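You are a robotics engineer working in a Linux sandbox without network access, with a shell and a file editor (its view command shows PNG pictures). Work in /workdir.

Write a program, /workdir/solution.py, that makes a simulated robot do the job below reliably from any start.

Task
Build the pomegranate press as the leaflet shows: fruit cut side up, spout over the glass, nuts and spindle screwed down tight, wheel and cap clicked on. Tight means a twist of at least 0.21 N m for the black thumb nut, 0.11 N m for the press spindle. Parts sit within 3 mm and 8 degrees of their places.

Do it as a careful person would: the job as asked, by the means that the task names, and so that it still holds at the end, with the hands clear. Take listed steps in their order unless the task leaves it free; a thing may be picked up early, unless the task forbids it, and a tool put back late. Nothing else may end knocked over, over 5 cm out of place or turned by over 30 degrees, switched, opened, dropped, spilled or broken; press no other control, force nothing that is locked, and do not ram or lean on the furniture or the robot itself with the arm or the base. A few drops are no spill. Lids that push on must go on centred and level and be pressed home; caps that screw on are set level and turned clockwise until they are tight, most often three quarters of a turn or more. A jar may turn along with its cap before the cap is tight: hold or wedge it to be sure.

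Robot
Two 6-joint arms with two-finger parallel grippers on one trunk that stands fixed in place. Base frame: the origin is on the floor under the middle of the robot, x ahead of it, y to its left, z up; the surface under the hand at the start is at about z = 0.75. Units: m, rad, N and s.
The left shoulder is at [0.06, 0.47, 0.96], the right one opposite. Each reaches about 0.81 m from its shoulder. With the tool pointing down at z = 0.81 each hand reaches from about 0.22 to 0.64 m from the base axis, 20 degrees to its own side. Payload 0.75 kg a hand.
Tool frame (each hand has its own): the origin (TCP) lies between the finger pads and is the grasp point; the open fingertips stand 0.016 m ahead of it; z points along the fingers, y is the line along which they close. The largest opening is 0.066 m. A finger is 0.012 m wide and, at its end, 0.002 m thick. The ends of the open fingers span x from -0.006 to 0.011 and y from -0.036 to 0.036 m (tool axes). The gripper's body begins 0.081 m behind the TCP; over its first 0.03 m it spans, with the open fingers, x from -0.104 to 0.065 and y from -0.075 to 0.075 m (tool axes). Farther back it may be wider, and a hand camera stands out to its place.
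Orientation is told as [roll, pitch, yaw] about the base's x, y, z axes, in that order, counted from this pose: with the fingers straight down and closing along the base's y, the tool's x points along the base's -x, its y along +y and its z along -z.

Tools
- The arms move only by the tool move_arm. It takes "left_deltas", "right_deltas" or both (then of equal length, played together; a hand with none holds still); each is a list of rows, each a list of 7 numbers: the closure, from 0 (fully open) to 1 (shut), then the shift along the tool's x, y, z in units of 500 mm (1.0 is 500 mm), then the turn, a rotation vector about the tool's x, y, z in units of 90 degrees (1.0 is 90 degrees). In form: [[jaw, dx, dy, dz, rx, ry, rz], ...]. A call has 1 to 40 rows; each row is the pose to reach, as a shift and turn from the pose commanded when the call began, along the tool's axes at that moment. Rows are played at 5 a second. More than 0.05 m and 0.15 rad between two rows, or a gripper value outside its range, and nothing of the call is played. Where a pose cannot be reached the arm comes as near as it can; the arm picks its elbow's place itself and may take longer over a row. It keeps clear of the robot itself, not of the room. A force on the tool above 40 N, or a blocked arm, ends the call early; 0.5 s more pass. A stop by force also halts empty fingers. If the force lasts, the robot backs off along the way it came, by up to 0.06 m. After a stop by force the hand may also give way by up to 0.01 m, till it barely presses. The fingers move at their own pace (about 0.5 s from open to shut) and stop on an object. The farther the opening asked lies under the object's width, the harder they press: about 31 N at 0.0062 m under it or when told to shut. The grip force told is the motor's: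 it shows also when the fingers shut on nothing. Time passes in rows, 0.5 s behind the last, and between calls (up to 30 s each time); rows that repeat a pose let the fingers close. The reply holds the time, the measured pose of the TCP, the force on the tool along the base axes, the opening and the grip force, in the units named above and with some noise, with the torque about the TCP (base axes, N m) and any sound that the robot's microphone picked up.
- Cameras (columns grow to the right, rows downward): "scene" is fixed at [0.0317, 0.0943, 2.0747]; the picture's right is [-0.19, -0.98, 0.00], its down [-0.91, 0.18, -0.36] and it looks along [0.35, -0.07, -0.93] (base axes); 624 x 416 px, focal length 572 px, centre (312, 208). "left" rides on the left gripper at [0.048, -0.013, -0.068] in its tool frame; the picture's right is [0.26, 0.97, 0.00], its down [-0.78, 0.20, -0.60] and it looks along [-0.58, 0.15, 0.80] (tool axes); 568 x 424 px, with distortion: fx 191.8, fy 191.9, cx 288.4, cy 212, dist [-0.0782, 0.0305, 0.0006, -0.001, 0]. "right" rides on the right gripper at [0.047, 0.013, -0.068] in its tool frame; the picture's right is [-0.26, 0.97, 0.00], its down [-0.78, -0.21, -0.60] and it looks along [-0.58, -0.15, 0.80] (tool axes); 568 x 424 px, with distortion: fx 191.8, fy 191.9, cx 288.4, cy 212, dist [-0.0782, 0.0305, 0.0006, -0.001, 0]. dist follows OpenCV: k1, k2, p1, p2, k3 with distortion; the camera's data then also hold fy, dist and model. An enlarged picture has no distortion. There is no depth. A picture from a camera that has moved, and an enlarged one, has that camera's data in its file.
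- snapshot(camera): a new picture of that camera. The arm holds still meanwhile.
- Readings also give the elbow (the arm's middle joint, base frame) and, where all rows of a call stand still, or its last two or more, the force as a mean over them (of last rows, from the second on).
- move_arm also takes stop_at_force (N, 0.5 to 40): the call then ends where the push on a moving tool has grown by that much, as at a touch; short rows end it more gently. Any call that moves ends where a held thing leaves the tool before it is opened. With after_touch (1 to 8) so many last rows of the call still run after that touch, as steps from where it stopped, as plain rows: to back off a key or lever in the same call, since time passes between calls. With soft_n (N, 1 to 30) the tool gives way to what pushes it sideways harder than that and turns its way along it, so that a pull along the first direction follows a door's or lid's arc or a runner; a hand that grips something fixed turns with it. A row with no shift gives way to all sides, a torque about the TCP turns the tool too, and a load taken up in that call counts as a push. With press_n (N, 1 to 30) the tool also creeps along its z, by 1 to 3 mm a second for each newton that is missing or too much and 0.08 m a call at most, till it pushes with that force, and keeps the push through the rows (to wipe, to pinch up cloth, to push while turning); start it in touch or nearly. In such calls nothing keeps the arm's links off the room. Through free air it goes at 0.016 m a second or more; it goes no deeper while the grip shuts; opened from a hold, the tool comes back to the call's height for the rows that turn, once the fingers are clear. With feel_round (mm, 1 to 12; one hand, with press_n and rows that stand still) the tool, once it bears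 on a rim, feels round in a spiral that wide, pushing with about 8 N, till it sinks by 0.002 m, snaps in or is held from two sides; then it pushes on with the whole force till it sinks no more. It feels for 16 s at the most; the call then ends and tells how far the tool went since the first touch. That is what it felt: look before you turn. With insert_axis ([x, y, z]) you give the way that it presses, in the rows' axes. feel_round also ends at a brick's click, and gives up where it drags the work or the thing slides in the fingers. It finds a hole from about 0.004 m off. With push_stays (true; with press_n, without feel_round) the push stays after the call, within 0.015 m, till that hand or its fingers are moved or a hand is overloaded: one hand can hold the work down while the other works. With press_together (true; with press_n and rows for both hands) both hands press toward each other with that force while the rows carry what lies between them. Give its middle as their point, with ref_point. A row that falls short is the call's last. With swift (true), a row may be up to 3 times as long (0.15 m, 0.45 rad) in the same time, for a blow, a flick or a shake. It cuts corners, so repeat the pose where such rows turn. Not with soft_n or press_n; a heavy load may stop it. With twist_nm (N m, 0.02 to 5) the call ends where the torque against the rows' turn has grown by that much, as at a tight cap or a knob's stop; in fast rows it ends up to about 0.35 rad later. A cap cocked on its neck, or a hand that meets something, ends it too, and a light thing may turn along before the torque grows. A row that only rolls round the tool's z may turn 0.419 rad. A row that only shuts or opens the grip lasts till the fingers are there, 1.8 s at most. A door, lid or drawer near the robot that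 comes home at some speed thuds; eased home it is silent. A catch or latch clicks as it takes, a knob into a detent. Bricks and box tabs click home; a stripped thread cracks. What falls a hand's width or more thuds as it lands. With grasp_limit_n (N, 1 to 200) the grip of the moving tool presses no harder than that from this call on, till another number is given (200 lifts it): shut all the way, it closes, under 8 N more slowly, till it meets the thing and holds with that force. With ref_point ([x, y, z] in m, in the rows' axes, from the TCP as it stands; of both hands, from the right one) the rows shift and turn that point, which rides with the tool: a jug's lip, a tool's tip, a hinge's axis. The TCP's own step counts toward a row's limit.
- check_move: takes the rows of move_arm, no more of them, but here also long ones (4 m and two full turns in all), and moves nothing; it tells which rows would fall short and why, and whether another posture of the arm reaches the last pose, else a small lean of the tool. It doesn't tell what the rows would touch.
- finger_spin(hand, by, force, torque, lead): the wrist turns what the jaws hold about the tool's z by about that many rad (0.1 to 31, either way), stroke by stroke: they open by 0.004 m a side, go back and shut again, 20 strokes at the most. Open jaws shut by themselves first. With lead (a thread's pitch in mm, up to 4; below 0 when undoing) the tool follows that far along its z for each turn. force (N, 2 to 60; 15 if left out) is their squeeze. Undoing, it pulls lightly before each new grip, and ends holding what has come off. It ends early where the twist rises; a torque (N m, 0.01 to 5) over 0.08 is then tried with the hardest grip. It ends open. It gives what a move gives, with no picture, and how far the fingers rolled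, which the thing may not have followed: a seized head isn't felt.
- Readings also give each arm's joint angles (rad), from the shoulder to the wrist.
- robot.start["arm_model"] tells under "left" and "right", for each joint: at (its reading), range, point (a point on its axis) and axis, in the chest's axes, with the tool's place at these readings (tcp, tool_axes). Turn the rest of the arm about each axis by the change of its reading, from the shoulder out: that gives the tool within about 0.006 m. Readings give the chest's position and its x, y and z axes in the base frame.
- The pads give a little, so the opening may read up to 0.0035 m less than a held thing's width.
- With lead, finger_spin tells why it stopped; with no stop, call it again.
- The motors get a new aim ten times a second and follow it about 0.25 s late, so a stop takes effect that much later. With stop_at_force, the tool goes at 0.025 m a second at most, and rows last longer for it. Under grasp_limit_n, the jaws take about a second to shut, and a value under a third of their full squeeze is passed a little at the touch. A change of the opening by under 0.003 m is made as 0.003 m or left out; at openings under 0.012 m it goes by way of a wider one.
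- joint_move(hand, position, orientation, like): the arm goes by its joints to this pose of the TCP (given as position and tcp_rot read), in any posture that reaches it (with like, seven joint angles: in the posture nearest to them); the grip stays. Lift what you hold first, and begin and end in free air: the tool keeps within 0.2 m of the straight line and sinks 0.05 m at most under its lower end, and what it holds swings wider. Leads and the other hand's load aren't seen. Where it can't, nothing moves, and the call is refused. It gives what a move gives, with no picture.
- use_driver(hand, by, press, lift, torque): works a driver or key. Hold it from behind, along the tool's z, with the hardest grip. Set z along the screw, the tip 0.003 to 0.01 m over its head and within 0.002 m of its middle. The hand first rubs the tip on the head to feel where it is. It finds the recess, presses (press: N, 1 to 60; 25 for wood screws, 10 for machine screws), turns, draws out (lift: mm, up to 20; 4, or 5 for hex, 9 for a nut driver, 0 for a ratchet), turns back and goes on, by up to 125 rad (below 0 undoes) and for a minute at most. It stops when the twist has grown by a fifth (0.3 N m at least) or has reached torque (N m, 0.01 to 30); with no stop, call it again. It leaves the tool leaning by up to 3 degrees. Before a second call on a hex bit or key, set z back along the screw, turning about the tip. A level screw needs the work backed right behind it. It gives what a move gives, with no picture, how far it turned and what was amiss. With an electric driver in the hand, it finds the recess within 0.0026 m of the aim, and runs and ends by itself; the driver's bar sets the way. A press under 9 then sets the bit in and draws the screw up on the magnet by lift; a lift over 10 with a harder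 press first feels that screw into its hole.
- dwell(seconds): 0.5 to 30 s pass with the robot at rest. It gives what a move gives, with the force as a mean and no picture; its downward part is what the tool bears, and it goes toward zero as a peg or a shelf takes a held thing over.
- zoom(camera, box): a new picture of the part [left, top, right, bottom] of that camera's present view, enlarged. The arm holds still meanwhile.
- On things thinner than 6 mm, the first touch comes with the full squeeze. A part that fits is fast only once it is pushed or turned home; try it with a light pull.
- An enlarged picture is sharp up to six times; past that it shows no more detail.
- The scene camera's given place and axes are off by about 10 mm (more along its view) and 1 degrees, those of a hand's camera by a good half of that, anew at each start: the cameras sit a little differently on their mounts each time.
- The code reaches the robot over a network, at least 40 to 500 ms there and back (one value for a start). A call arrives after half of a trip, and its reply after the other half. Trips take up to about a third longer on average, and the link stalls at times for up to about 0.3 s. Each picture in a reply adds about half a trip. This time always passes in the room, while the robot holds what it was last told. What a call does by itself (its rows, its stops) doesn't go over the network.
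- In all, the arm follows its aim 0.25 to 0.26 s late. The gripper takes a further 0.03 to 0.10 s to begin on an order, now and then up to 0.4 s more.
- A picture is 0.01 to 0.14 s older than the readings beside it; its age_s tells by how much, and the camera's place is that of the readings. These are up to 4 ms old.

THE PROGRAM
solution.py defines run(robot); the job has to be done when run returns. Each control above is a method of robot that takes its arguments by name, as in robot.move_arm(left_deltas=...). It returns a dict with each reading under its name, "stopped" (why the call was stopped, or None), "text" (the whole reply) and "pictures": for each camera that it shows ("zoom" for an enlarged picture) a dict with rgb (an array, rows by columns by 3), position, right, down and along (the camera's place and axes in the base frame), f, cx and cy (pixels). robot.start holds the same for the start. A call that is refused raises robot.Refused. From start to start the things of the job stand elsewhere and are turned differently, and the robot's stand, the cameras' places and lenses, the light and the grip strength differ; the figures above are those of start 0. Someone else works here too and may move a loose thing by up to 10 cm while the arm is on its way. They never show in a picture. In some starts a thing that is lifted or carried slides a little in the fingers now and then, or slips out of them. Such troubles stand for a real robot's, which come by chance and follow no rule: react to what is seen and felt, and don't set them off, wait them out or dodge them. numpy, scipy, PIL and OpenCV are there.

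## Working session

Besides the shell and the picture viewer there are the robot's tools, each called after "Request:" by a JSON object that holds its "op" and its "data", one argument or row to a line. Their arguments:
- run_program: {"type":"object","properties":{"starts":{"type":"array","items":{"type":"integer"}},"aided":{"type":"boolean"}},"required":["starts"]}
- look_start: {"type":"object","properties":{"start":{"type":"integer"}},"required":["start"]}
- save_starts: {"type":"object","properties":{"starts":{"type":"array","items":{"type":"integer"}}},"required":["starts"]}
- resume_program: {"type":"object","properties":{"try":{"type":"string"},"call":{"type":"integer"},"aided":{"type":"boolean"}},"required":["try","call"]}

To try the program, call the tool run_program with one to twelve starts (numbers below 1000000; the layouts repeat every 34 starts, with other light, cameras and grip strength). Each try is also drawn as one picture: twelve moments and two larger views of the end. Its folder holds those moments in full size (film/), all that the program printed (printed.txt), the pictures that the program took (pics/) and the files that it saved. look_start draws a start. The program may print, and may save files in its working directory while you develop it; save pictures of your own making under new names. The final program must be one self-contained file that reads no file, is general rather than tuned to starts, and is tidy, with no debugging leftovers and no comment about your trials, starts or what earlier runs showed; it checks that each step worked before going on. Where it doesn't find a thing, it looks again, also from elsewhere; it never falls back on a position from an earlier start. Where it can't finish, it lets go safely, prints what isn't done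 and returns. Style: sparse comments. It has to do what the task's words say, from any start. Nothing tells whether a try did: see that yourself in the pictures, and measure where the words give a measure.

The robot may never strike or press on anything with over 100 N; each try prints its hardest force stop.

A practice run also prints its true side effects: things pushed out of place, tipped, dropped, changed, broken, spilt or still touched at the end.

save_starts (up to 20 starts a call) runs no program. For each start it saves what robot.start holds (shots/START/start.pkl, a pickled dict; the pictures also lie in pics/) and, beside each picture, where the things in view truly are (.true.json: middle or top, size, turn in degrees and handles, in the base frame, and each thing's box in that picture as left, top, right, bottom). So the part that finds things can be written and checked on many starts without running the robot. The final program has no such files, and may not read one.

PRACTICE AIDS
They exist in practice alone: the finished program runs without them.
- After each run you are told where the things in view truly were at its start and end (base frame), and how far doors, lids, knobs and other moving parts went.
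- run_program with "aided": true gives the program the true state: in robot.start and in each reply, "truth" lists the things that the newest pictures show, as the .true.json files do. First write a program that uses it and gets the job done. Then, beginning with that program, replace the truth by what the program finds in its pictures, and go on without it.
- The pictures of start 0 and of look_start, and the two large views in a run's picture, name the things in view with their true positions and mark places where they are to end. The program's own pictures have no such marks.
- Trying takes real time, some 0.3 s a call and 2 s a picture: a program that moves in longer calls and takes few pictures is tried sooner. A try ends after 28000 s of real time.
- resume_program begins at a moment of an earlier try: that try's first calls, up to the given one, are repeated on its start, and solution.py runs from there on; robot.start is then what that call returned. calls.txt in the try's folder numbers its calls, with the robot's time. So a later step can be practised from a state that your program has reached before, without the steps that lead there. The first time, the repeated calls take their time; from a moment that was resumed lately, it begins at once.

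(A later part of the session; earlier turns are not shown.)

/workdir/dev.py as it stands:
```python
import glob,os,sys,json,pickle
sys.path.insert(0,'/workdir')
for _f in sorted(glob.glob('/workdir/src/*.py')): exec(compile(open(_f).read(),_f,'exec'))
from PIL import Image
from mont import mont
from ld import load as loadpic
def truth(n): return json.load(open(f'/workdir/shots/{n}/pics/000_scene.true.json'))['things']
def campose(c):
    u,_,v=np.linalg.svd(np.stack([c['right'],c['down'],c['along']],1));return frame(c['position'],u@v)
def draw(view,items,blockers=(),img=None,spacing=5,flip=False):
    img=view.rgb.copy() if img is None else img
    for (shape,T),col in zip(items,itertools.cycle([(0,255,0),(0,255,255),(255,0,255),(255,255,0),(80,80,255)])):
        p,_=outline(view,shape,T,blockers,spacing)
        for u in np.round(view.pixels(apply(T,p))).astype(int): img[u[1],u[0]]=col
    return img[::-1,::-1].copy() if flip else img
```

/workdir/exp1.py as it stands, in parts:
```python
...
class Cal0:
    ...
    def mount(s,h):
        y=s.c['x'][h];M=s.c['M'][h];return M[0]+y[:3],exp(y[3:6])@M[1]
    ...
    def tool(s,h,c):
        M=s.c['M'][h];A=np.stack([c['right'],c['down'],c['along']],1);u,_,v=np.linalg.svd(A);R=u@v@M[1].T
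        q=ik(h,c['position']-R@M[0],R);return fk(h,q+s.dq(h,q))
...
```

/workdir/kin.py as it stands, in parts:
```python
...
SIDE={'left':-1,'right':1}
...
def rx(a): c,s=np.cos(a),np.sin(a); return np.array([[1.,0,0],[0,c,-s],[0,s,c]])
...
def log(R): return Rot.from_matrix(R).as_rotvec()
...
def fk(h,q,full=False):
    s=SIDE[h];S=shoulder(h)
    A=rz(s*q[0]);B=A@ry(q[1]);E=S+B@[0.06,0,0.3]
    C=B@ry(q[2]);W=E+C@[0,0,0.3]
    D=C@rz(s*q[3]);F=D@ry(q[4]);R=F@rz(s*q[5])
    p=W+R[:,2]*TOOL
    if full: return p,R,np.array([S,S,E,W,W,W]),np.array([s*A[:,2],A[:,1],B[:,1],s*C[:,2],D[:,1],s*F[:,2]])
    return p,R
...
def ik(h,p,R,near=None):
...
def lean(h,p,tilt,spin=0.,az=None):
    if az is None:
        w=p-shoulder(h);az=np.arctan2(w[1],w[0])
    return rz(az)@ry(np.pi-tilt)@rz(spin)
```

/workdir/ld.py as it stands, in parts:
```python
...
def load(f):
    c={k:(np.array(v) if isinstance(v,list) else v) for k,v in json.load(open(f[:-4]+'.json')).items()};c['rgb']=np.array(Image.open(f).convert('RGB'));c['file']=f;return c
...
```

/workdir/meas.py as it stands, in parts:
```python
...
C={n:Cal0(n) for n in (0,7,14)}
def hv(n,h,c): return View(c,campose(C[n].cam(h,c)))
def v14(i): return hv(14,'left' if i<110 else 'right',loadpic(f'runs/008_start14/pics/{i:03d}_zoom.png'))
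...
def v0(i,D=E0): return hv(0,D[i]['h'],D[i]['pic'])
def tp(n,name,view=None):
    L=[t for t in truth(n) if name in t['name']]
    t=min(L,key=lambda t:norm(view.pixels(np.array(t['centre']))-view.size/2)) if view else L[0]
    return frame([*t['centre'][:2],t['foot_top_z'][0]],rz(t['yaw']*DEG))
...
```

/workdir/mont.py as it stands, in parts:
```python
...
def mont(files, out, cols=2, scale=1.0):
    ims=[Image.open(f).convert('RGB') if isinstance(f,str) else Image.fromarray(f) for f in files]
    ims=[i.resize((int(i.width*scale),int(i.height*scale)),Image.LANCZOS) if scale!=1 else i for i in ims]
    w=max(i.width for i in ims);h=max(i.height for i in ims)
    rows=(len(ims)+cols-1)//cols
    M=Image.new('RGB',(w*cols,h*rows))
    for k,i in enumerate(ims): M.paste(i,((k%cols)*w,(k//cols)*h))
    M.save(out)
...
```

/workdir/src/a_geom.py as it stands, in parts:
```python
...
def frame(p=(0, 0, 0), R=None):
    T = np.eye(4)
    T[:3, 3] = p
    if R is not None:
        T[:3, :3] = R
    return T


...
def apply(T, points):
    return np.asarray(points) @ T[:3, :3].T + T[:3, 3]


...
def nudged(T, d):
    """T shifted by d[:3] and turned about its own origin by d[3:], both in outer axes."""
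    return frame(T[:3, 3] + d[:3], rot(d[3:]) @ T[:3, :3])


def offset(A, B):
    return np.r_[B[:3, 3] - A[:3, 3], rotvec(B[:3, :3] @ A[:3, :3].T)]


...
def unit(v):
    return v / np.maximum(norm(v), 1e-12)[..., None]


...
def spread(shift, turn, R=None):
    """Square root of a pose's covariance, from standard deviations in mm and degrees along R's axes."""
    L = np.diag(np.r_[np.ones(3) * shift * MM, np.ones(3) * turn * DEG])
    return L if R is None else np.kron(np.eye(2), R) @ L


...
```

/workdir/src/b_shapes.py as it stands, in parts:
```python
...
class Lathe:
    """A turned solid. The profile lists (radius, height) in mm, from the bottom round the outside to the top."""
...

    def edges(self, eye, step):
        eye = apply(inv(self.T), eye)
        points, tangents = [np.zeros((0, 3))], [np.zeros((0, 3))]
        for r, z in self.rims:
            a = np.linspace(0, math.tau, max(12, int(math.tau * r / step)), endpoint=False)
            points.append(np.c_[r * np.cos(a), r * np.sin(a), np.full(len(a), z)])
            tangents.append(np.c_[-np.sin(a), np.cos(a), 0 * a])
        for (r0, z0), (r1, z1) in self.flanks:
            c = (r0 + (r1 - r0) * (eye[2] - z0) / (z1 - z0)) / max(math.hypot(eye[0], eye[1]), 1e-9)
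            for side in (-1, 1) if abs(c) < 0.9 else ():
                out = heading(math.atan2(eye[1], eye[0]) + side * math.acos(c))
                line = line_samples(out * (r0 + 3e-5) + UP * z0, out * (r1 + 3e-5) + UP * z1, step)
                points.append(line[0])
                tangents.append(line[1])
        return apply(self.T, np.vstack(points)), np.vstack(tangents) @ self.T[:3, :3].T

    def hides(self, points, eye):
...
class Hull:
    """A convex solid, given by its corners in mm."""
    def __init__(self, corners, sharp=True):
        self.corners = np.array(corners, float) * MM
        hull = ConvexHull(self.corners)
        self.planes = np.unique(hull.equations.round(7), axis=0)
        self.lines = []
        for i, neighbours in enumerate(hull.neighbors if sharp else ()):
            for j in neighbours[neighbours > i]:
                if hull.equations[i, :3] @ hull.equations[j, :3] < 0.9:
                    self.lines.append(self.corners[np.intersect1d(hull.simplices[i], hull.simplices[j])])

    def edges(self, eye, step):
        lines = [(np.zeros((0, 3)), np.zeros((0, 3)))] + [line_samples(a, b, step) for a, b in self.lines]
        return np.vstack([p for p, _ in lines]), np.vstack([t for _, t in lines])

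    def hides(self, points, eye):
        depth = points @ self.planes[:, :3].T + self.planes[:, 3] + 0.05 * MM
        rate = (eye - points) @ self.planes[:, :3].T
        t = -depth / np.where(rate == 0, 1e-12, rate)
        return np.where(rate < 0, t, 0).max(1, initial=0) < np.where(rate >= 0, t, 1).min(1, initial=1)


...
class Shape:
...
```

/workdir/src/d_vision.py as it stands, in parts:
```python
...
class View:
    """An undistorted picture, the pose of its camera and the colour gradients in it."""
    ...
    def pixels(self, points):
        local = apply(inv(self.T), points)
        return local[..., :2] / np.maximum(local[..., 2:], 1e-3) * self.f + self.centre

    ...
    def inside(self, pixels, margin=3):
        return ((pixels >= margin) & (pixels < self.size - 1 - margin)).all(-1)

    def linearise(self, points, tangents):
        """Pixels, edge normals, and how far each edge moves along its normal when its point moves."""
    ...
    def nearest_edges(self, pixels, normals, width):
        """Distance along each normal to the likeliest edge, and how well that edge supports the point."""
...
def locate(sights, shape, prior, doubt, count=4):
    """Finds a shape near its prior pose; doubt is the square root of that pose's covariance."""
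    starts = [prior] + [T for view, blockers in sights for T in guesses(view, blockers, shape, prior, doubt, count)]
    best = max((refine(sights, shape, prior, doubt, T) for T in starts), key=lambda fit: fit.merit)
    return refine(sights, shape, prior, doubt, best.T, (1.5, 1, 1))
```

View /workdir/v/a.png

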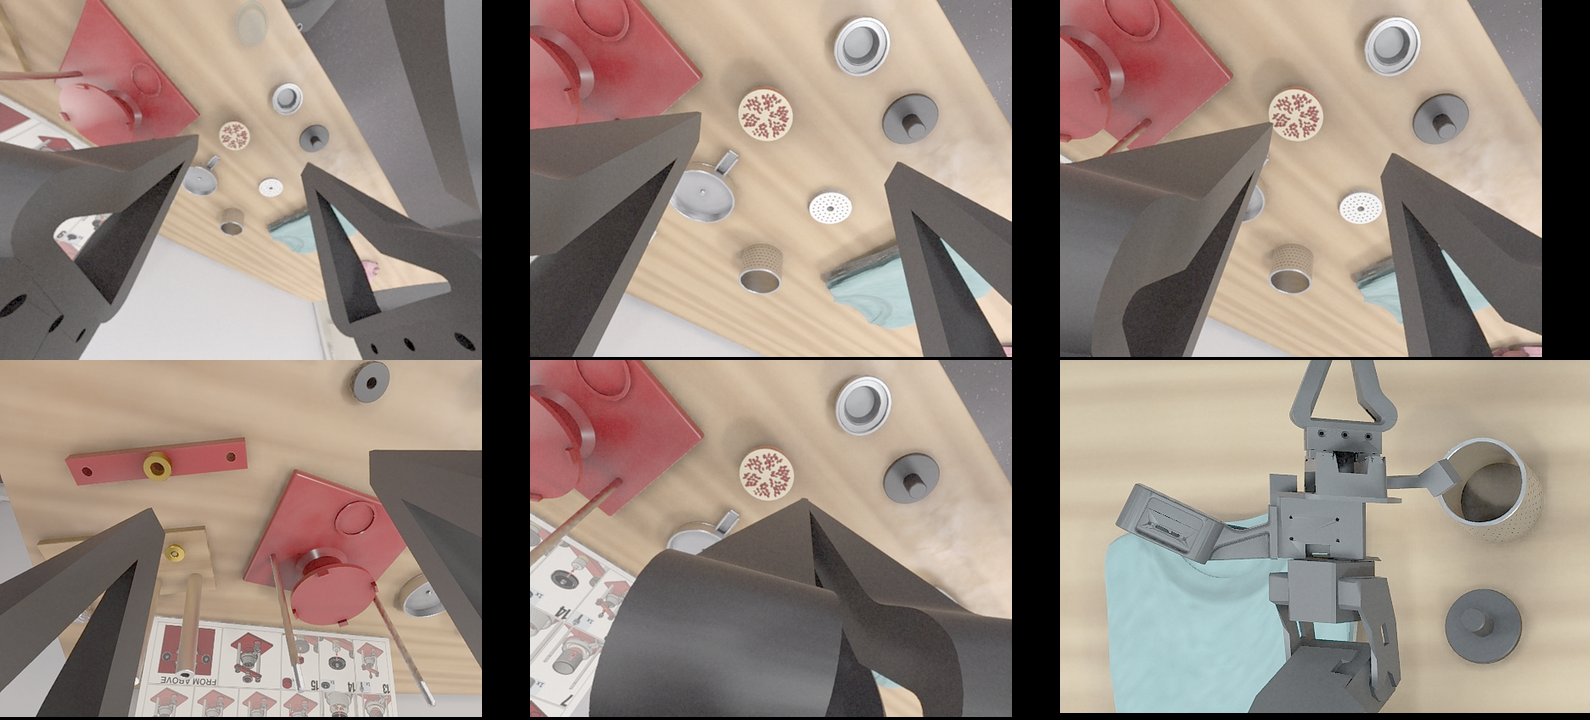

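```bash
cd /workdir; cat >> meas.py <<'E'
def shapefit(build,par,obs,widths=(12,9,6,6,4,3,2,2,1.5,1,1,1),groups=None,verbose=True):
    """par: name->(value,sigma). obs: list of dict(view,T,L,arg,block,group). Pose of each = nudged(T, L u_own + G u_group)."""
    names=[k for k in par if par[k][1]>0];val={k:float(v[0]) for k,v in par.items()};n=len(names)
    groups=groups or {};gi={g:n+6*i for i,g in enumerate(groups)};o0=n+6*len(groups);N=o0+6*len(obs);u=np.zeros(N)
    def vals(): return dict(val,**{k:val[k]+u[i]*par[k][1] for i,k in enumerate(names)})
    def pose(j,o):
        d=o['L']@u[o0+6*j:o0+6*j+6]
        if o.get('group') in groups: d=d+groups[o['group']]@u[gi[o['group']]:][:6]
        return nudged(o['T'],d)
    for w in widths:
        H=np.eye(N);g=-u.copy();cur=vals();cache={};sc=[]
        def B(arg,k=None,e=0):
            if (arg,k,e) not in cache: cache[arg,k,e]=build(dict(cur,**({k:cur[k]+e} if k else {})),arg)
            return cache[arg,k,e]
        for j,o in enumerate(obs):
            v=o['view'];T=pose(j,o);sh=B(o.get('arg'));eye=apply(inv(T),v.eye);step=7.0137*max((apply(T,sh.middle)-v.eye)@v.T[:3,2],0.04)/v.f
            P,Tn=sh.edges(eye,step);W=apply(T,P);keep=v.inside(v.pixels(W))&((W-v.eye)@v.T[:3,2]>0.02)&(np.abs((unit(P-eye)*Tn).sum(1))<0.96)
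            if 'keep' in o: keep&=o['keep'](P)
            for s2,T2 in [(sh,T),*o.get('block',())]: keep[keep]=~s2.hides(apply(inv(T2),W[keep]),apply(inv(T2),v.eye))
            if keep.sum()<8: continue
            px,nr,gain=v.linearise(W[keep],Tn[keep]@T[:3,:3].T);gap,sup=v.nearest_edges(px,nr,w);J=np.zeros((keep.sum(),N))
            for i,k in enumerate(names):
                for e in (1e-4,-1e-4):
                    P2=B(o.get('arg'),k,e).edges(eye,step)[0]
                    if P2.shape==P.shape and np.abs(P2-P).max()<1e-5: J[:,i]=(((P2-P)[keep]@T[:3,:3].T)*gain).sum(1)/e*par[k][1];break
            Jp=np.c_[gain,np.cross(W[keep]-T[:3,3],gain)];J[:,o0+6*j:o0+6*j+6]=Jp@o['L']
            if o.get('group') in groups: J[:,gi[o['group']]:gi[o['group']]+6]=Jp@groups[o['group']]
            wt=sup/max(1,sup.sum()/100)/(0.7*w)**2;H+=J.T@(J*wt[:,None]);g+=J.T@(gap*wt);sc.append(sup.mean())
        u+=np.linalg.solve(H,g)
    cur=vals();sd=np.sqrt(np.diag(np.linalg.inv(H)))
    if verbose: print('score %.2f min %.2f'%(np.mean(sc),np.min(sc)),' '.join(f'{k}={cur[k]:.2f}±{sd[i]*par[k][1]:.2f}' for i,k in enumerate(names)))
    for j,o in enumerate(obs): o['fit']=pose(j,o)
    return cur
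E
cat > t.py <<'E'
from meas import *
def build(p,w):
    S=[]
    for s in (-1,1):
        S.append(Hull([(x,s*(w/2+y),p['zt']) for x in (p['x0'],p['x1']) for y in (p['g0'],p['t'])]+[(x,s*(w/2+y),-40) for x in (p['X0'],p['X1']) for y in (p['g'],p['T'])]))
    return Shape(*S)
obs=[];G={}
for n in (0,7,14):
    if n<14: L=[(d['h'],d['pic'],d['r'][d['h']+'_grip_width']*1e3) for d in pickle.load(open(f'runs/008_start{n}/data.pkl','rb')) if d['tag']=='fin']
    else: L=[('left' if i<110 else 'right',loadpic(f'runs/008_start14/pics/{i:03d}_zoom.png'),w) for i,w in ((94,66),(98,40),(101,20),(164,66),(167,40),(170,20))]
    for h,c,w in L:
        if w<10: continue
        m=C[n].mount(h);G[n,h]=spread(1,0.4)
        obs.append(dict(view=View(c,frame(*m)),T=frame(),L=spread(0.02,0.02),arg=round(w,1),group=(n,h),keep=lambda P:P[:,2]>-0.03))
par=dict(zt=(16,1),x0=(-4,2),x1=(4,2),g0=(0,0.5),t=(2,1),X0=(-20,3),X1=(20,3),g=(3,2),T=(16,3))
cur=shapefit(build,par,obs,groups=G,widths=(20,20,15,12,9,6,6,4,3,2,2,1.5,1,1,1))
for o in obs[::3]: print(o['group'],offset(o['T'],o['fit'])*1e3)
def br(a): return (255*(a/255.)**0.5).astype(np.uint8)
mont([draw(o['view'],[(build(cur,o['arg']),o['fit'])],img=br(o['view'].rgb),spacing=3) for o in (obs[0],obs[1],obs[9],obs[14])],'v/a.png',2,1)
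E
time python3 t.py
```

```text
score 0.76 min 0.63 zt=15.49±0.38 x0=-1.57±0.39 x1=8.44±0.39 g0=-0.03±0.02 t=1.76±0.07 X0=-22.00±0.44 X1=18.91±0.41 g=5.52±0.06 T=26.40±0.20
(0, 'left') [ 0.79 -0.24 -0.63 -4.38 -8.96 26.76]
(0, 'right') [ 0.53  0.13  0.56  3.54 -8.96 12.33]
(7, 'left') [ 0.04  0.63 -0.66 -5.28 -9.36  0.87]
(7, 'right') [ 0.34 -0.22 -1.17  3.4  -8.21 -4.83]
(14, 'left') [-0.17 -0.02  1.46 -2.9  -8.26 33.39]
(14, 'right') [-0.08  0.32  0.62  4.2  -6.85 -1.91]
real	0m4.204s
user	0m6.999s
sys	0m0.272s
```

View /workdir/v/a.png

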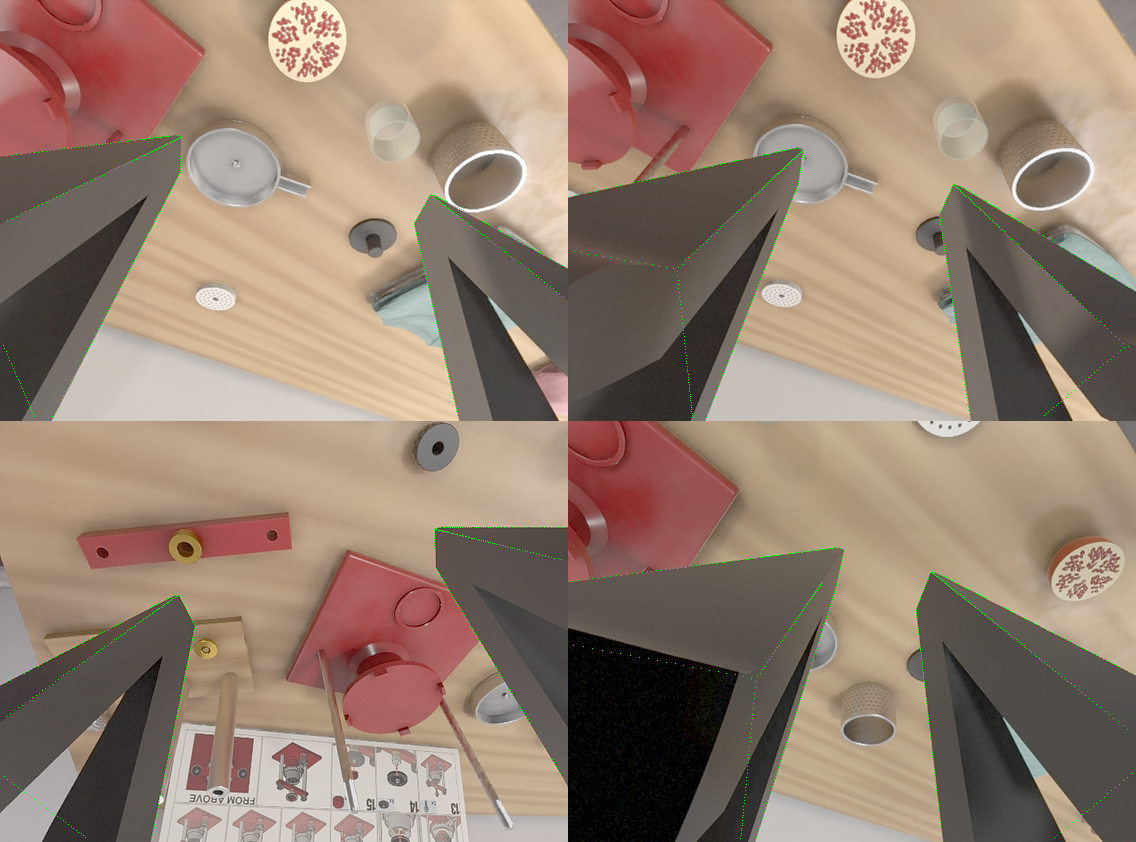

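```bash
cd /workdir; cat >> meas.py <<'E'
def fingers0(w,p=dict(zt=15.5,x0=-1.6,x1=8.4,g0=0,t=1.8,X0=-22,X1=18.9,g=5.5,T=26.4),pad=0.):
    return Shape(*[Hull([(x,s*(w/2+y),p['zt']+pad) for x in (p['x0']-pad,p['x1']+pad) for y in (p['g0']-pad,p['t']+pad)]+[(x,s*(w/2+y),-40) for x in (p['X0']-pad,p['X1']+pad) for y in (p['g']-pad,p['T']+pad)]) for s in (-1,1)],
      *[box((-30,27),(s*(w/2+5),s*(w/2+27)),(-62,-40)) for s in (-1,1)])
def slab(x0,x1,y0,y1,h,f):
    k=0.3*f
    pts=[(x,y,z) for i,zs in ((0,(f,h-f)),(k,(k,h-k)),(f,(0,h))) for z in zs for x in (x0+i,x1-i) for y in (y0+i,y1-i)]
    S=[Hull(pts,False)]
    for z in (f,h-f):
        S+=[Lathe([(0,x0+f),(f,x0+f),(f,x1-f),(0,x1-f)],(0,y,z),ry(math.pi/2),faint=range(4)) for y in (y0+f,y1-f)]
        S+=[Lathe([(0,y0+f),(f,y0+f),(f,y1-f),(0,y1-f)],(x,0,z),rx(-math.pi/2),faint=range(4)) for x in (x0+f,x1-f)]
    return S
E
cat > t.py <<'E'
from meas import *
def build(p,_):
    h=p['h']
    return Shape(*slab(-p['hx'],p['hx'],p['y0'],p['y1'],h,p['f']),
      Lathe([(0,h),(p['rc'],h),(p['rs'],p['zc']),(p['rs'],p['z0']),(p['rd'],p['z0']),(p['rd'],p['z1']),(0,p['z1'])]),
      Lathe([(p['ri'],h),(p['ro'],h),(p['ro'],p['zr']),(p['ri'],p['zr'])],(0,p['yr'],0)),
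      *[Lathe([(0,h),(p['r'],h),(p['r'],p['zt']-1),(p['r']-1,p['zt']),(0,p['zt'])],(s*p['xr'],0,0)) for s in (-1,1)],
      *[box((p['t0'],p['t1']),(-p['tw'],p['tw']),(p['z1'],p['tz']),rz((45+90*k)*DEG)) for k in range(4)])
obs=[];G={}
for n in (0,14):
    D=pickle.load(open(f'runs/005_start{n}/data.pkl','rb'));G[n]=spread([2,2,1],[0.2,0.2,0.7])
    for d in [d for d in D if d['tag']=='calz'][::2]:
        h=d['h'];obs.append(dict(view=hv(n,h,d['pic']),T=tp(n,'base')@frame((0,0.03,0)),L=spread(0.6,0.15),group=n,block=[(fingers0(66,pad=1),frame(*C[n].tool(h,d['pic'])))]))
par=dict(hx=(95,1),y0=(-113,2),y1=(54,2),h=(12,1),f=(2.5,1),rc=(30,2),rs=(22,2),zc=(20,2),z0=(61,2),z1=(68,2),rd=(52,2),ri=(21,1),ro=(25,1),zr=(16,1),yr=(-83,2),r=(4,0.5),zt=(192,1),xr=(74,1),t0=(47,2),t1=(52,2),tw=(7,1),tz=(75,2))
cur=shapefit(build,par,obs,groups=G,widths=(9,6,6,4,3,2,2,1.5,1,1))
for o in obs[::9]: print(o['group'],offset(o['T'],o['fit'])*1e3)
mont([draw(o['view'],[(build(cur,0),o['fit'])],o['block'],spacing=4,flip=True) for o in (obs[27],obs[40],obs[3],obs[17])],'v/a.png',2,1.3)
E
time python3 t.py
```

```text
score 0.61 min 0.48 hx=93.97±0.04 y0=-111.84±0.05 y1=54.03±0.06 h=11.07±0.06 f=0.20±0.05 rc=35.58±0.04 rs=27.85±0.09 zc=19.83±0.14 z0=62.09±0.05 z1=68.00±2.00 rd=52.07±0.03 ri=23.00±0.03 ro=23.54±0.03 zr=12.80±0.06 yr=-83.38±0.05 r=3.83±0.01 zt=188.31±0.09 xr=72.24±0.03 t0=47.00±2.00 t1=52.00±2.00 tw=7.00±1.00 tz=75.00±2.00
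0 [-2.1  -3.57  6.59  2.44 -5.56 -4.65]
0 [-2.1  -3.01  6.51  3.83 -5.47 -5.86]
0 [-1.46 -2.97  5.42  2.84 -7.26 -3.4 ]
14 [ 1.19 -2.95  1.63 -1.91  3.03  2.84]
14 [ 1.09 -3.32  1.14 -3.25  1.17  3.44]
14 [ 1.05 -2.81  1.69 -8.33  3.39  6.4 ]
real	0m44.513s
user	1m24.646s
sys	0m0.677s
```

View /workdir/v/a.png

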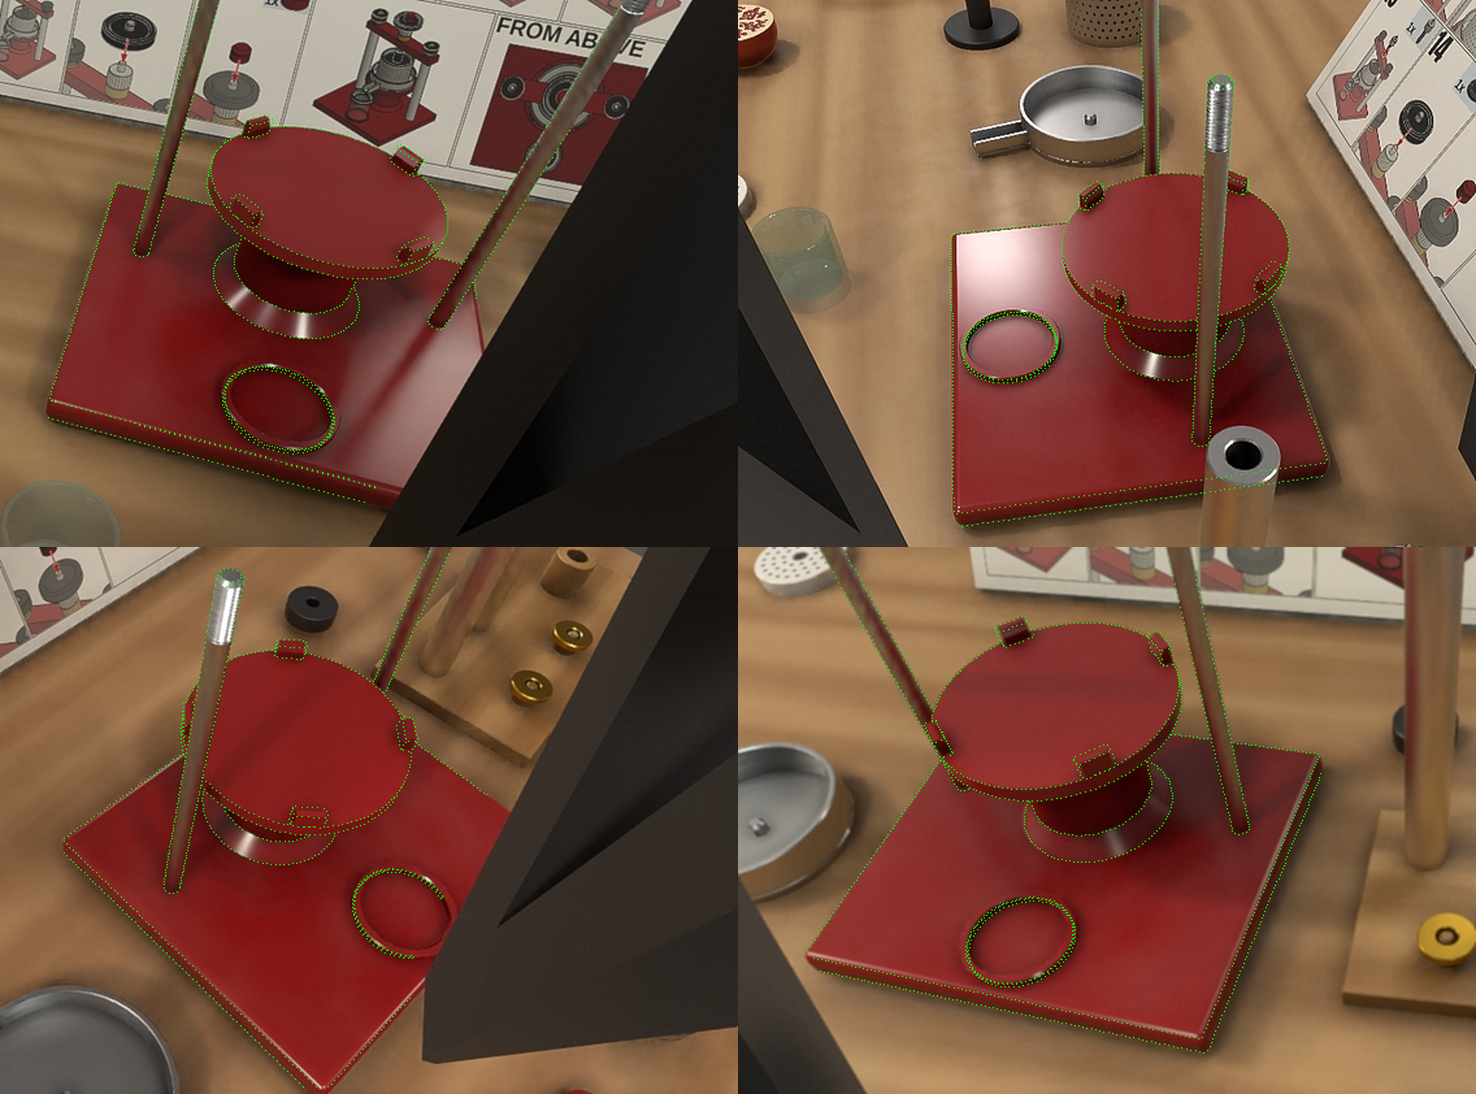

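```bash
cd /workdir; cat > t.py <<'E'
from meas import *
def br(a): return (255*(a/255.)**0.6).astype(np.uint8)
def crop(a,x,y,w,h,s): return cv2.resize(br(a)[::-1,::-1][y:y+h,x:x+w],None,fx=s,fy=s,interpolation=cv2.INTER_CUBIC)
D=pickle.load(open('runs/005_start14/data.pkl','rb'));Z=[d for d in D if d['tag']=='calz']
mont([crop(v14(9).rgb,0,0,190,140,3),crop(Z[28]['pic']['rgb'],140,300,190,121,3),crop(v14(83).rgb,140,80,285,210,2),crop(v14(89).rgb,110,120,285,210,2)],'v/a.png',2,1)
E
time python3 t.py
```

```text
real	0m1.034s
user	0m1.035s
sys	0m0.180s
```

View /workdir/v/a.png

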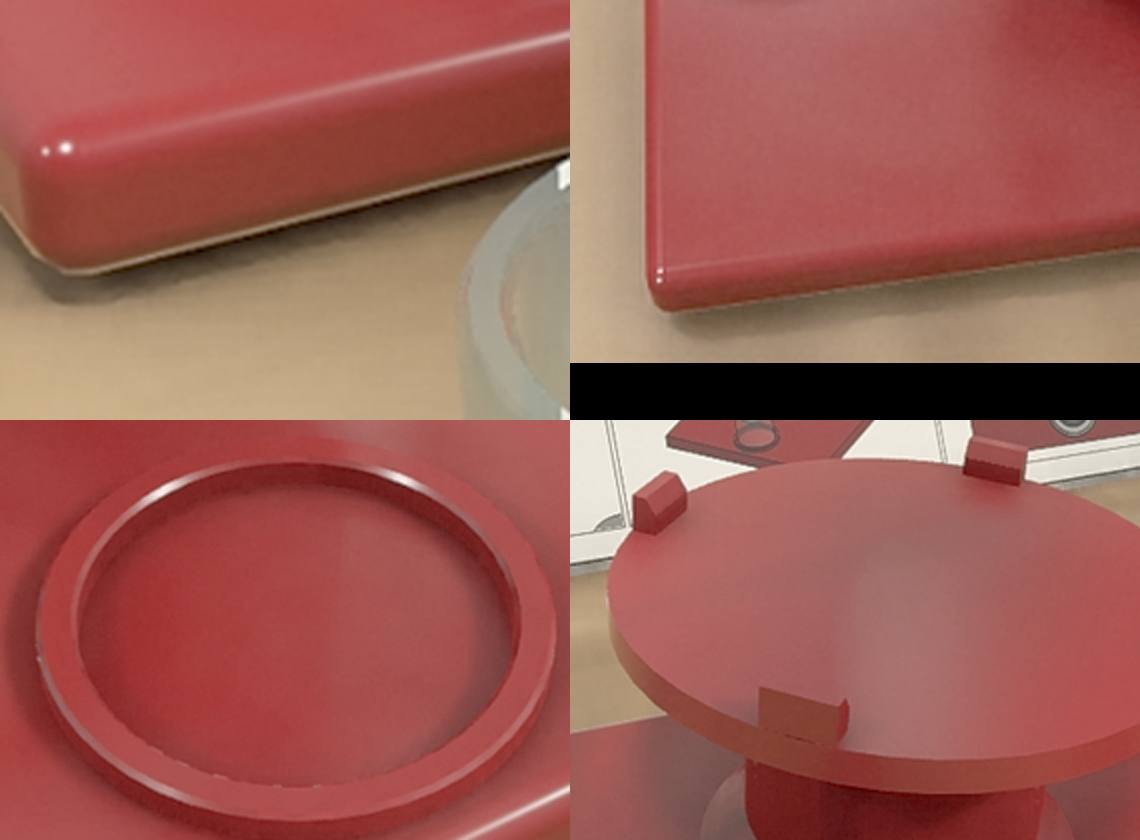

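```bash
cd /workdir; python3 - <<'E'
s=open('src/b_shapes.py').read()
old=s[s.index("        self.lines = []\n"):s.index("    def edges(self, eye, step):\n        lines")]
new='''        creases = [tuple(np.intersect1d(hull.simplices[i], hull.simplices[j]))
                   for i, neighbours in enumerate(hull.neighbors) for j in neighbours
                   if sharp and hull.equations[i, :3] @ hull.equations[j, :3] < 0.9]
        self.lines = [self.corners[list(pair)] for pair in sorted(set(creases))]

'''
open('src/b_shapes.py','w').write(s.replace(old,new))
E
cat > t.py <<'E'
from meas import *
def build(p,_):
    h=p['h'];S=slab(-p['hx'],p['hx'],p['y0'],p['y1'],h-p['b'],p['f'])
    for s in S:
        if isinstance(s,Lathe): s.T[2,3]+=p['b']*MM
    S[0]=Hull(S[0].corners/MM+[0,0,p['b']],False)
    return Shape(*S,
      Lathe([(0,h),(p['rc'],h),(p['rs'],p['zc']),(p['rs'],p['z0']),(p['rd'],p['z0']),(p['rd'],p['z1']),(0,p['z1'])]),
      Lathe([(p['ri'],h),(p['ro'],h),(p['ro'],p['zr']-0.3),(p['ro']-0.3,p['zr']),(p['ri']+0.3,p['zr']),(p['ri'],p['zr']-0.3)],(0,p['yr'],0),faint=(3,4)),
      *[Lathe([(0,h),(p['r'],h),(p['r'],p['zt']-p['ch']),(p['r']-p['ch'],p['zt']),(0,p['zt'])],(s*p['xr'],0,0)) for s in (-1,1)],
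      *[Hull(np.array([(x,y,z) for x,z in ((p['t0'],p['z1']),(p['t1'],p['z1']),(p['t1'],p['tz']),(p['t2'],p['tz']),(p['t0'],p['tz2'])) for y in (-p['tw'],p['tw'])])@rz((45+90*k)*DEG).T) for k in range(4)])
obs=[];G={};T0={0:[-2,-3.2,3.0,0.003,-0.006,-0.005],14:[1.1,-3,-2,-0.003,0.002,0.003]}
for n in (0,14):
    D=pickle.load(open(f'runs/005_start{n}/data.pkl','rb'));G[n]=spread([2,2,2],[0.2,0.2,0.7])
    for d in [d for d in D if d['tag']=='calz'][::2]:
        h=d['h'];obs.append(dict(view=hv(n,h,d['pic']),T=nudged(tp(n,'base')@frame((0,0.03,0)),np.array(T0[n])*[MM,MM,MM,1,1,1]),L=spread(0.6,0.15),group=n,block=[(fingers0(66,pad=1),frame(*C[n].tool(h,d['pic'])))]))
for i in (83,89):
    obs.append(dict(view=v14(i),T=obs[-1]['T'],L=spread(0.6,0.15),group=14))
obs.append(dict(view=v0(30),T=obs[0]['T'],L=spread(0.6,0.15),group=0))
par=dict(b=(1,1),hx=(95,1),y0=(-113,2),y1=(55,2),h=(15.5,1),f=(3.5,.3),rc=(35.6,2),rs=(27.9,2),zc=(23.5,2),z0=(65.8,2),z1=(71.8,2),rd=(52,2),ri=(21.5,1),ro=(25.2,1),zr=(19.5,1),yr=(-83.4,2),r=(3.85,0.5),zt=(192,0),ch=(1.3,0.5),xr=(72.2,1),t0=(47,2),t1=(52,2),t2=(50,1),tw=(7,1),tz=(79,2),tz2=(76,1))
for o in obs: o['T']=locate([(o['view'],o.get('block',()))],build({k:v[0] for k,v in par.items()},0),o['T'],spread(1,0.2),1).T if o['view'].f>900 else o['T']
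cur=shapefit(build,par,obs,groups=G,widths=(4,3,3,2,2,2,1.5,1.5,1,1,1))
for o in obs[::9]: print(o['group'],offset(o['T'],o['fit'])*1e3)
mont([draw(o['view'],[(build(cur,0),o['fit'])],o.get('block',()),spacing=5,flip=True) for o in (obs[40],obs[-3],obs[-2],obs[-1])],'v/a.png',2,1.2)
E
time python3 t.py
```

```text
score 0.67 min 0.58 b=3.10±0.13 hx=94.74±0.05 y0=-112.64±0.06 y1=55.31±0.07 h=15.52±0.11 f=3.86±0.10 rc=35.83±0.04 rs=27.84±0.08 zc=23.65±0.15 z0=65.83±0.10 z1=71.74±0.09 rd=51.93±0.03 ri=21.24±0.02 ro=24.79±0.02 zr=19.79±0.11 yr=-83.32±0.05 r=3.86±0.01 ch=1.08±0.04 xr=72.12±0.03 t0=46.76±0.05 t1=51.53±0.05 t2=51.50±0.05 tw=6.03±0.04 tz=78.76±0.09 tz2=75.70±0.11
0 [-0.37 -0.12  0.19 -2.15 -0.26 -0.13]
0 [-0.39 -0.06  0.15 -2.56 -0.52 -0.05]
0 [-0.72 -0.37  0.03 -3.09  0.02  0.04]
14 [-0.04 -0.16 -0.06 -1.63 -0.04  0.73]
14 [-0.59  0.09  0.22 -1.91  0.58  1.48]
14 [-0.21  0.49  0.09 -2.1  -0.93  1.77]
0 [ 0.37  0.34 -0.07  1.56  1.    8.05]
real	0m52.105s
user	1m39.730s
sys	0m0.576s
```

View /workdir/v/a.png

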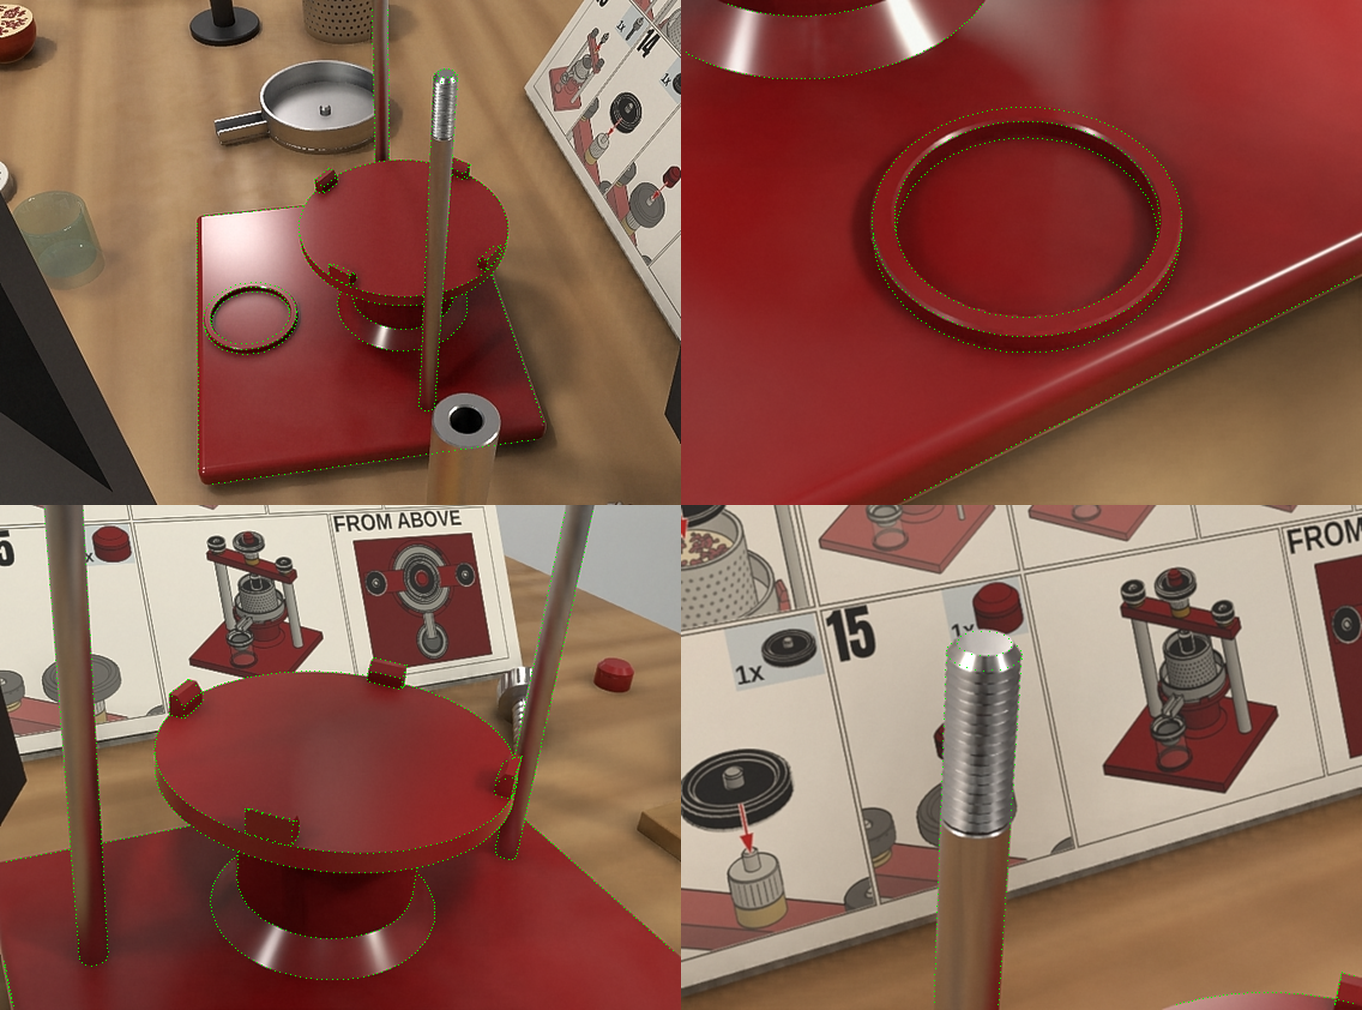

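```bash
cd /workdir; cat > t.py <<'E'
from meas import *
for n in C:
    for h in HANDS: y=C[n].c['x'][h]*1e3;print(n,h,'mount',y[:6],'dq',y[6:12].round(0),'sag',y[12:18].round(1))
print({(round(t['foot_top_z'][0],3)) for n in range(20) for t in truth(n) if 'base' in t['name']})
for n in range(20):
    t=[t for t in truth(n) if 'base' in t['name']][0];print(n,t['centre'][:2],t['yaw'],end=' | ')
E
python3 t.py; echo; ls runs/007_start14 runs/006_start7; head -c 1500 runs/007_start14/calls.txt; head -c 1500 runs/007_start14/printed.txt
```

```text
0 left mount [-0.07 -0.63  3.66 -2.7  -3.87 39.06] dq [ 22.   3.  -6. -33.  -2. -39.] sag [ 0.   0.1 -1.2  3.9  2.8  3.4]
0 right mount [-11.44   0.32  10.14   9.99   2.33  20.36] dq [-13.   4.  11.   5.  49.  21.] sag [-0.  -0.2 -5.  -3.6  6.5  0. ]
7 left mount [-0.44 -4.48 -2.35  1.18 -3.35  2.24] dq [ -8.  -0.  18.  49. -28.  -2.] sag [  0.   -0.1  -5.  -10.1   4.    1. ]
7 right mount [-5.68 -4.76  1.38  2.05 -6.99 -1.25] dq [-38.  -2.  -1.  76.  21.  -1.] sag [ 0.   0.2 -1.1 -8.8 -2.5  2.6]
14 left mount [-12.08   0.29  13.4   -8.24   1.32  33.39] dq [  8.   9.   5. -15. -20. -33.] sag [-0.  -0.2 -2.  -6.3 -1.6 -0.5]
14 right mount [-2.46  3.39 -3.77  1.24  4.45 -5.4 ] dq [  1.  -2.  21.  -7. -16.  -5.] sag [ 0.   0.2 -4.7  9.9  5.2 -1.1]
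{0.75}
0 [0.505, 0.005] -95.0 | 1 [0.594, -0.047] -96.0 | 2 [0.474, 0.009] -89.0 | 3 [0.502, 0.0] -90.0 | 4 [0.479, -0.013] -93.0 | 5 [0.502, 0.0] -90.0 | 6 [0.561, 0.12] -98.0 | 7 [0.52, -0.002] -100.0 | 8 [0.547, 0.078] -104.0 | 9 [0.497, -0.014] -90.0 | 10 [0.511, -0.009] -97.0 | 11 [0.514, -0.007] -87.0 | 12 [0.523, 0.142] -88.0 | 13 [0.452, 0.081] -90.0 | 14 [0.536, -0.002] -95.0 | 15 [0.501, 0.2] -90.0 | 16 [0.476, 0.003] -90.0 | 17 [0.528, -0.023] 90.0 | 18 [0.502, 0.0] -90.0 | 19 [0.5, -0.007] -96.0 | 
runs/006_start7:
calls.txt
film
film.png
pics
printed.txt
solution.py

runs/007_start14:
calls.txt
data.pkl
film
film.png
fric.pkl
pics
printed.txt
solution.py
1 3.5 s move_arm
2 5.8 s move_arm
3 7.3 s move_arm
4 8.5 s dwell
5 9.8 s dwell
6 11.0 s dwell
7 11.9 s move_arm
8 12.8 s move_arm
9 13.8 s move_arm
10 14.7 s move_arm
11 15.6 s move_arm
12 16.6 s move_arm
13 17.6 s move_arm
14 18.5 s move_arm
15 19.4 s move_arm
16 20.4 s move_arm
17 21.3 s move_arm
18 22.2 s move_arm
19 23.2 s move_arm
20 24.1 s move_arm
21 25.0 s move_arm
22 26.0 s move_arm
23 26.9 s move_arm
24 27.8 s move_arm
25 28.8 s move_arm
26 29.7 s move_arm
27 30.6 s move_arm
28 31.6 s move_arm
29 32.5 s move_arm
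30 33.4 s move_arm
31 34.4 s move_arm
32 35.3 s move_arm
33 36.2 s move_arm
34 37.1 s move_arm
35 38.1 s move_arm
36 39.0 s move_arm
37 40.0 s move_arm
38 40.9 s move_arm
39 41.8 s move_arm
40 42.8 s move_arm
41 43.7 s move_arm
42 44.6 s move_arm
43 45.5 s move_arm
44 46.5 s move_arm
45 47.4 s move_arm
46 48.3 s move_arm
47 49.3 s move_arm
48 50.2 s move_arm
49 51.1 s move_arm
50 52.0 s move_arm
51 53.8 s dwell
52 54.8 s move_arm
53 55.7 s move_arm
54 56.7 s move_arm
55 58.4 s dwell
56 59.3 s move_arm
57 60.2 s move_arm
58 61.2 s move_arm
59 62.9 s dwell
60 63.8 s move_arm
61 64.8 s move_arm
62 65.7 s move_arm
63 67.4 s dwell
64 68.3 s move_arm
65 69.3 s move_arm
66 70.3 s move_arm
67 72.0 s dwell
68 73.1 s move_arm
69 74.0 s move_arm
70 74.9 s move_arm
71 76.7 s dwell
72 77.6 s move_arm
73 78.5 s move_arm
74 79.4 s move_arm
75 81.2 s dwell
76 82.1 s move_arm
77 83.0 s move_arm
78 83.9 s move_arm
79 85.7 s dwell
80 86.8 s move_arm
81 87.7 s move_arm
82 88.8 
```

```bash
cd /workdir; cat > solution.py <<'E'
import sys;sys.path.insert(0,'/workdir')
import numpy as np,pickle
from kin import *
def run(robot):
    rng=np.random.default_rng(1);LOG=[];r=robot.start
    cmd={h:pose(r,h) for h in SIDE};q={h:ik(h,*cmd[h]) for h in SIDE}
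    LOG.append((None,{k:v for k,v in r.items() if k not in('pictures',)},dict(q)))
    def go(Q,n,hold=0):
        a={}
        for h in SIDE:
            p0,R0_=fk(h,q[h]);P=[fk(h,q[h]+(Q[h]-q[h])*min(1,(i+1)/n)) for i in range(n+hold)]
            a[h+'_deltas']=[[0,*(R0_.T@(p-p0)/0.5),*(log(R0_.T@R)/(np.pi/2))] for p,R in P];q[h]=Q[h]
        r=robot.move_arm(**a);LOG.append((a,{k:v for k,v in r.items() if k!='pictures'},dict(q)))
        if r['stopped']: print(r['stopped'])
    for k in range(14):
        Q={}
        for h in SIDE:
            while True:
                p=np.array([rng.uniform(0.25,0.55),-SIDE[h]*rng.uniform(0.2,0.5),rng.uniform(1.0,1.1) if h=='right' else rng.uniform(0.92,1.05)])
                Q[h]=ik(h,p,lean(h,p,rng.uniform(0,0.6),rng.uniform(-1,1))@rx(rng.uniform(-0.3,0.3)),q[h])
                if Q[h] is not None and Q[h][4]>0.5:break
        n=int(max(np.abs(Q[h]-q[h]).sum() for h in SIDE)/0.13)+2
        go(Q,min(n,38),k%2)
        r=robot.dwell(seconds=0.5);LOG.append((None,{k:v for k,v in r.items() if k!='pictures'},dict(q)))
        for j in range(7):
            go({h:q[h]+rng.normal(size=6)*np.array([4,14,10,5,5,5])*1e-3 for h in SIDE},1)
    pickle.dump(LOG,open('log.pkl','wb'))
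    print(r['text'])
E
```

```text
(no output)
```

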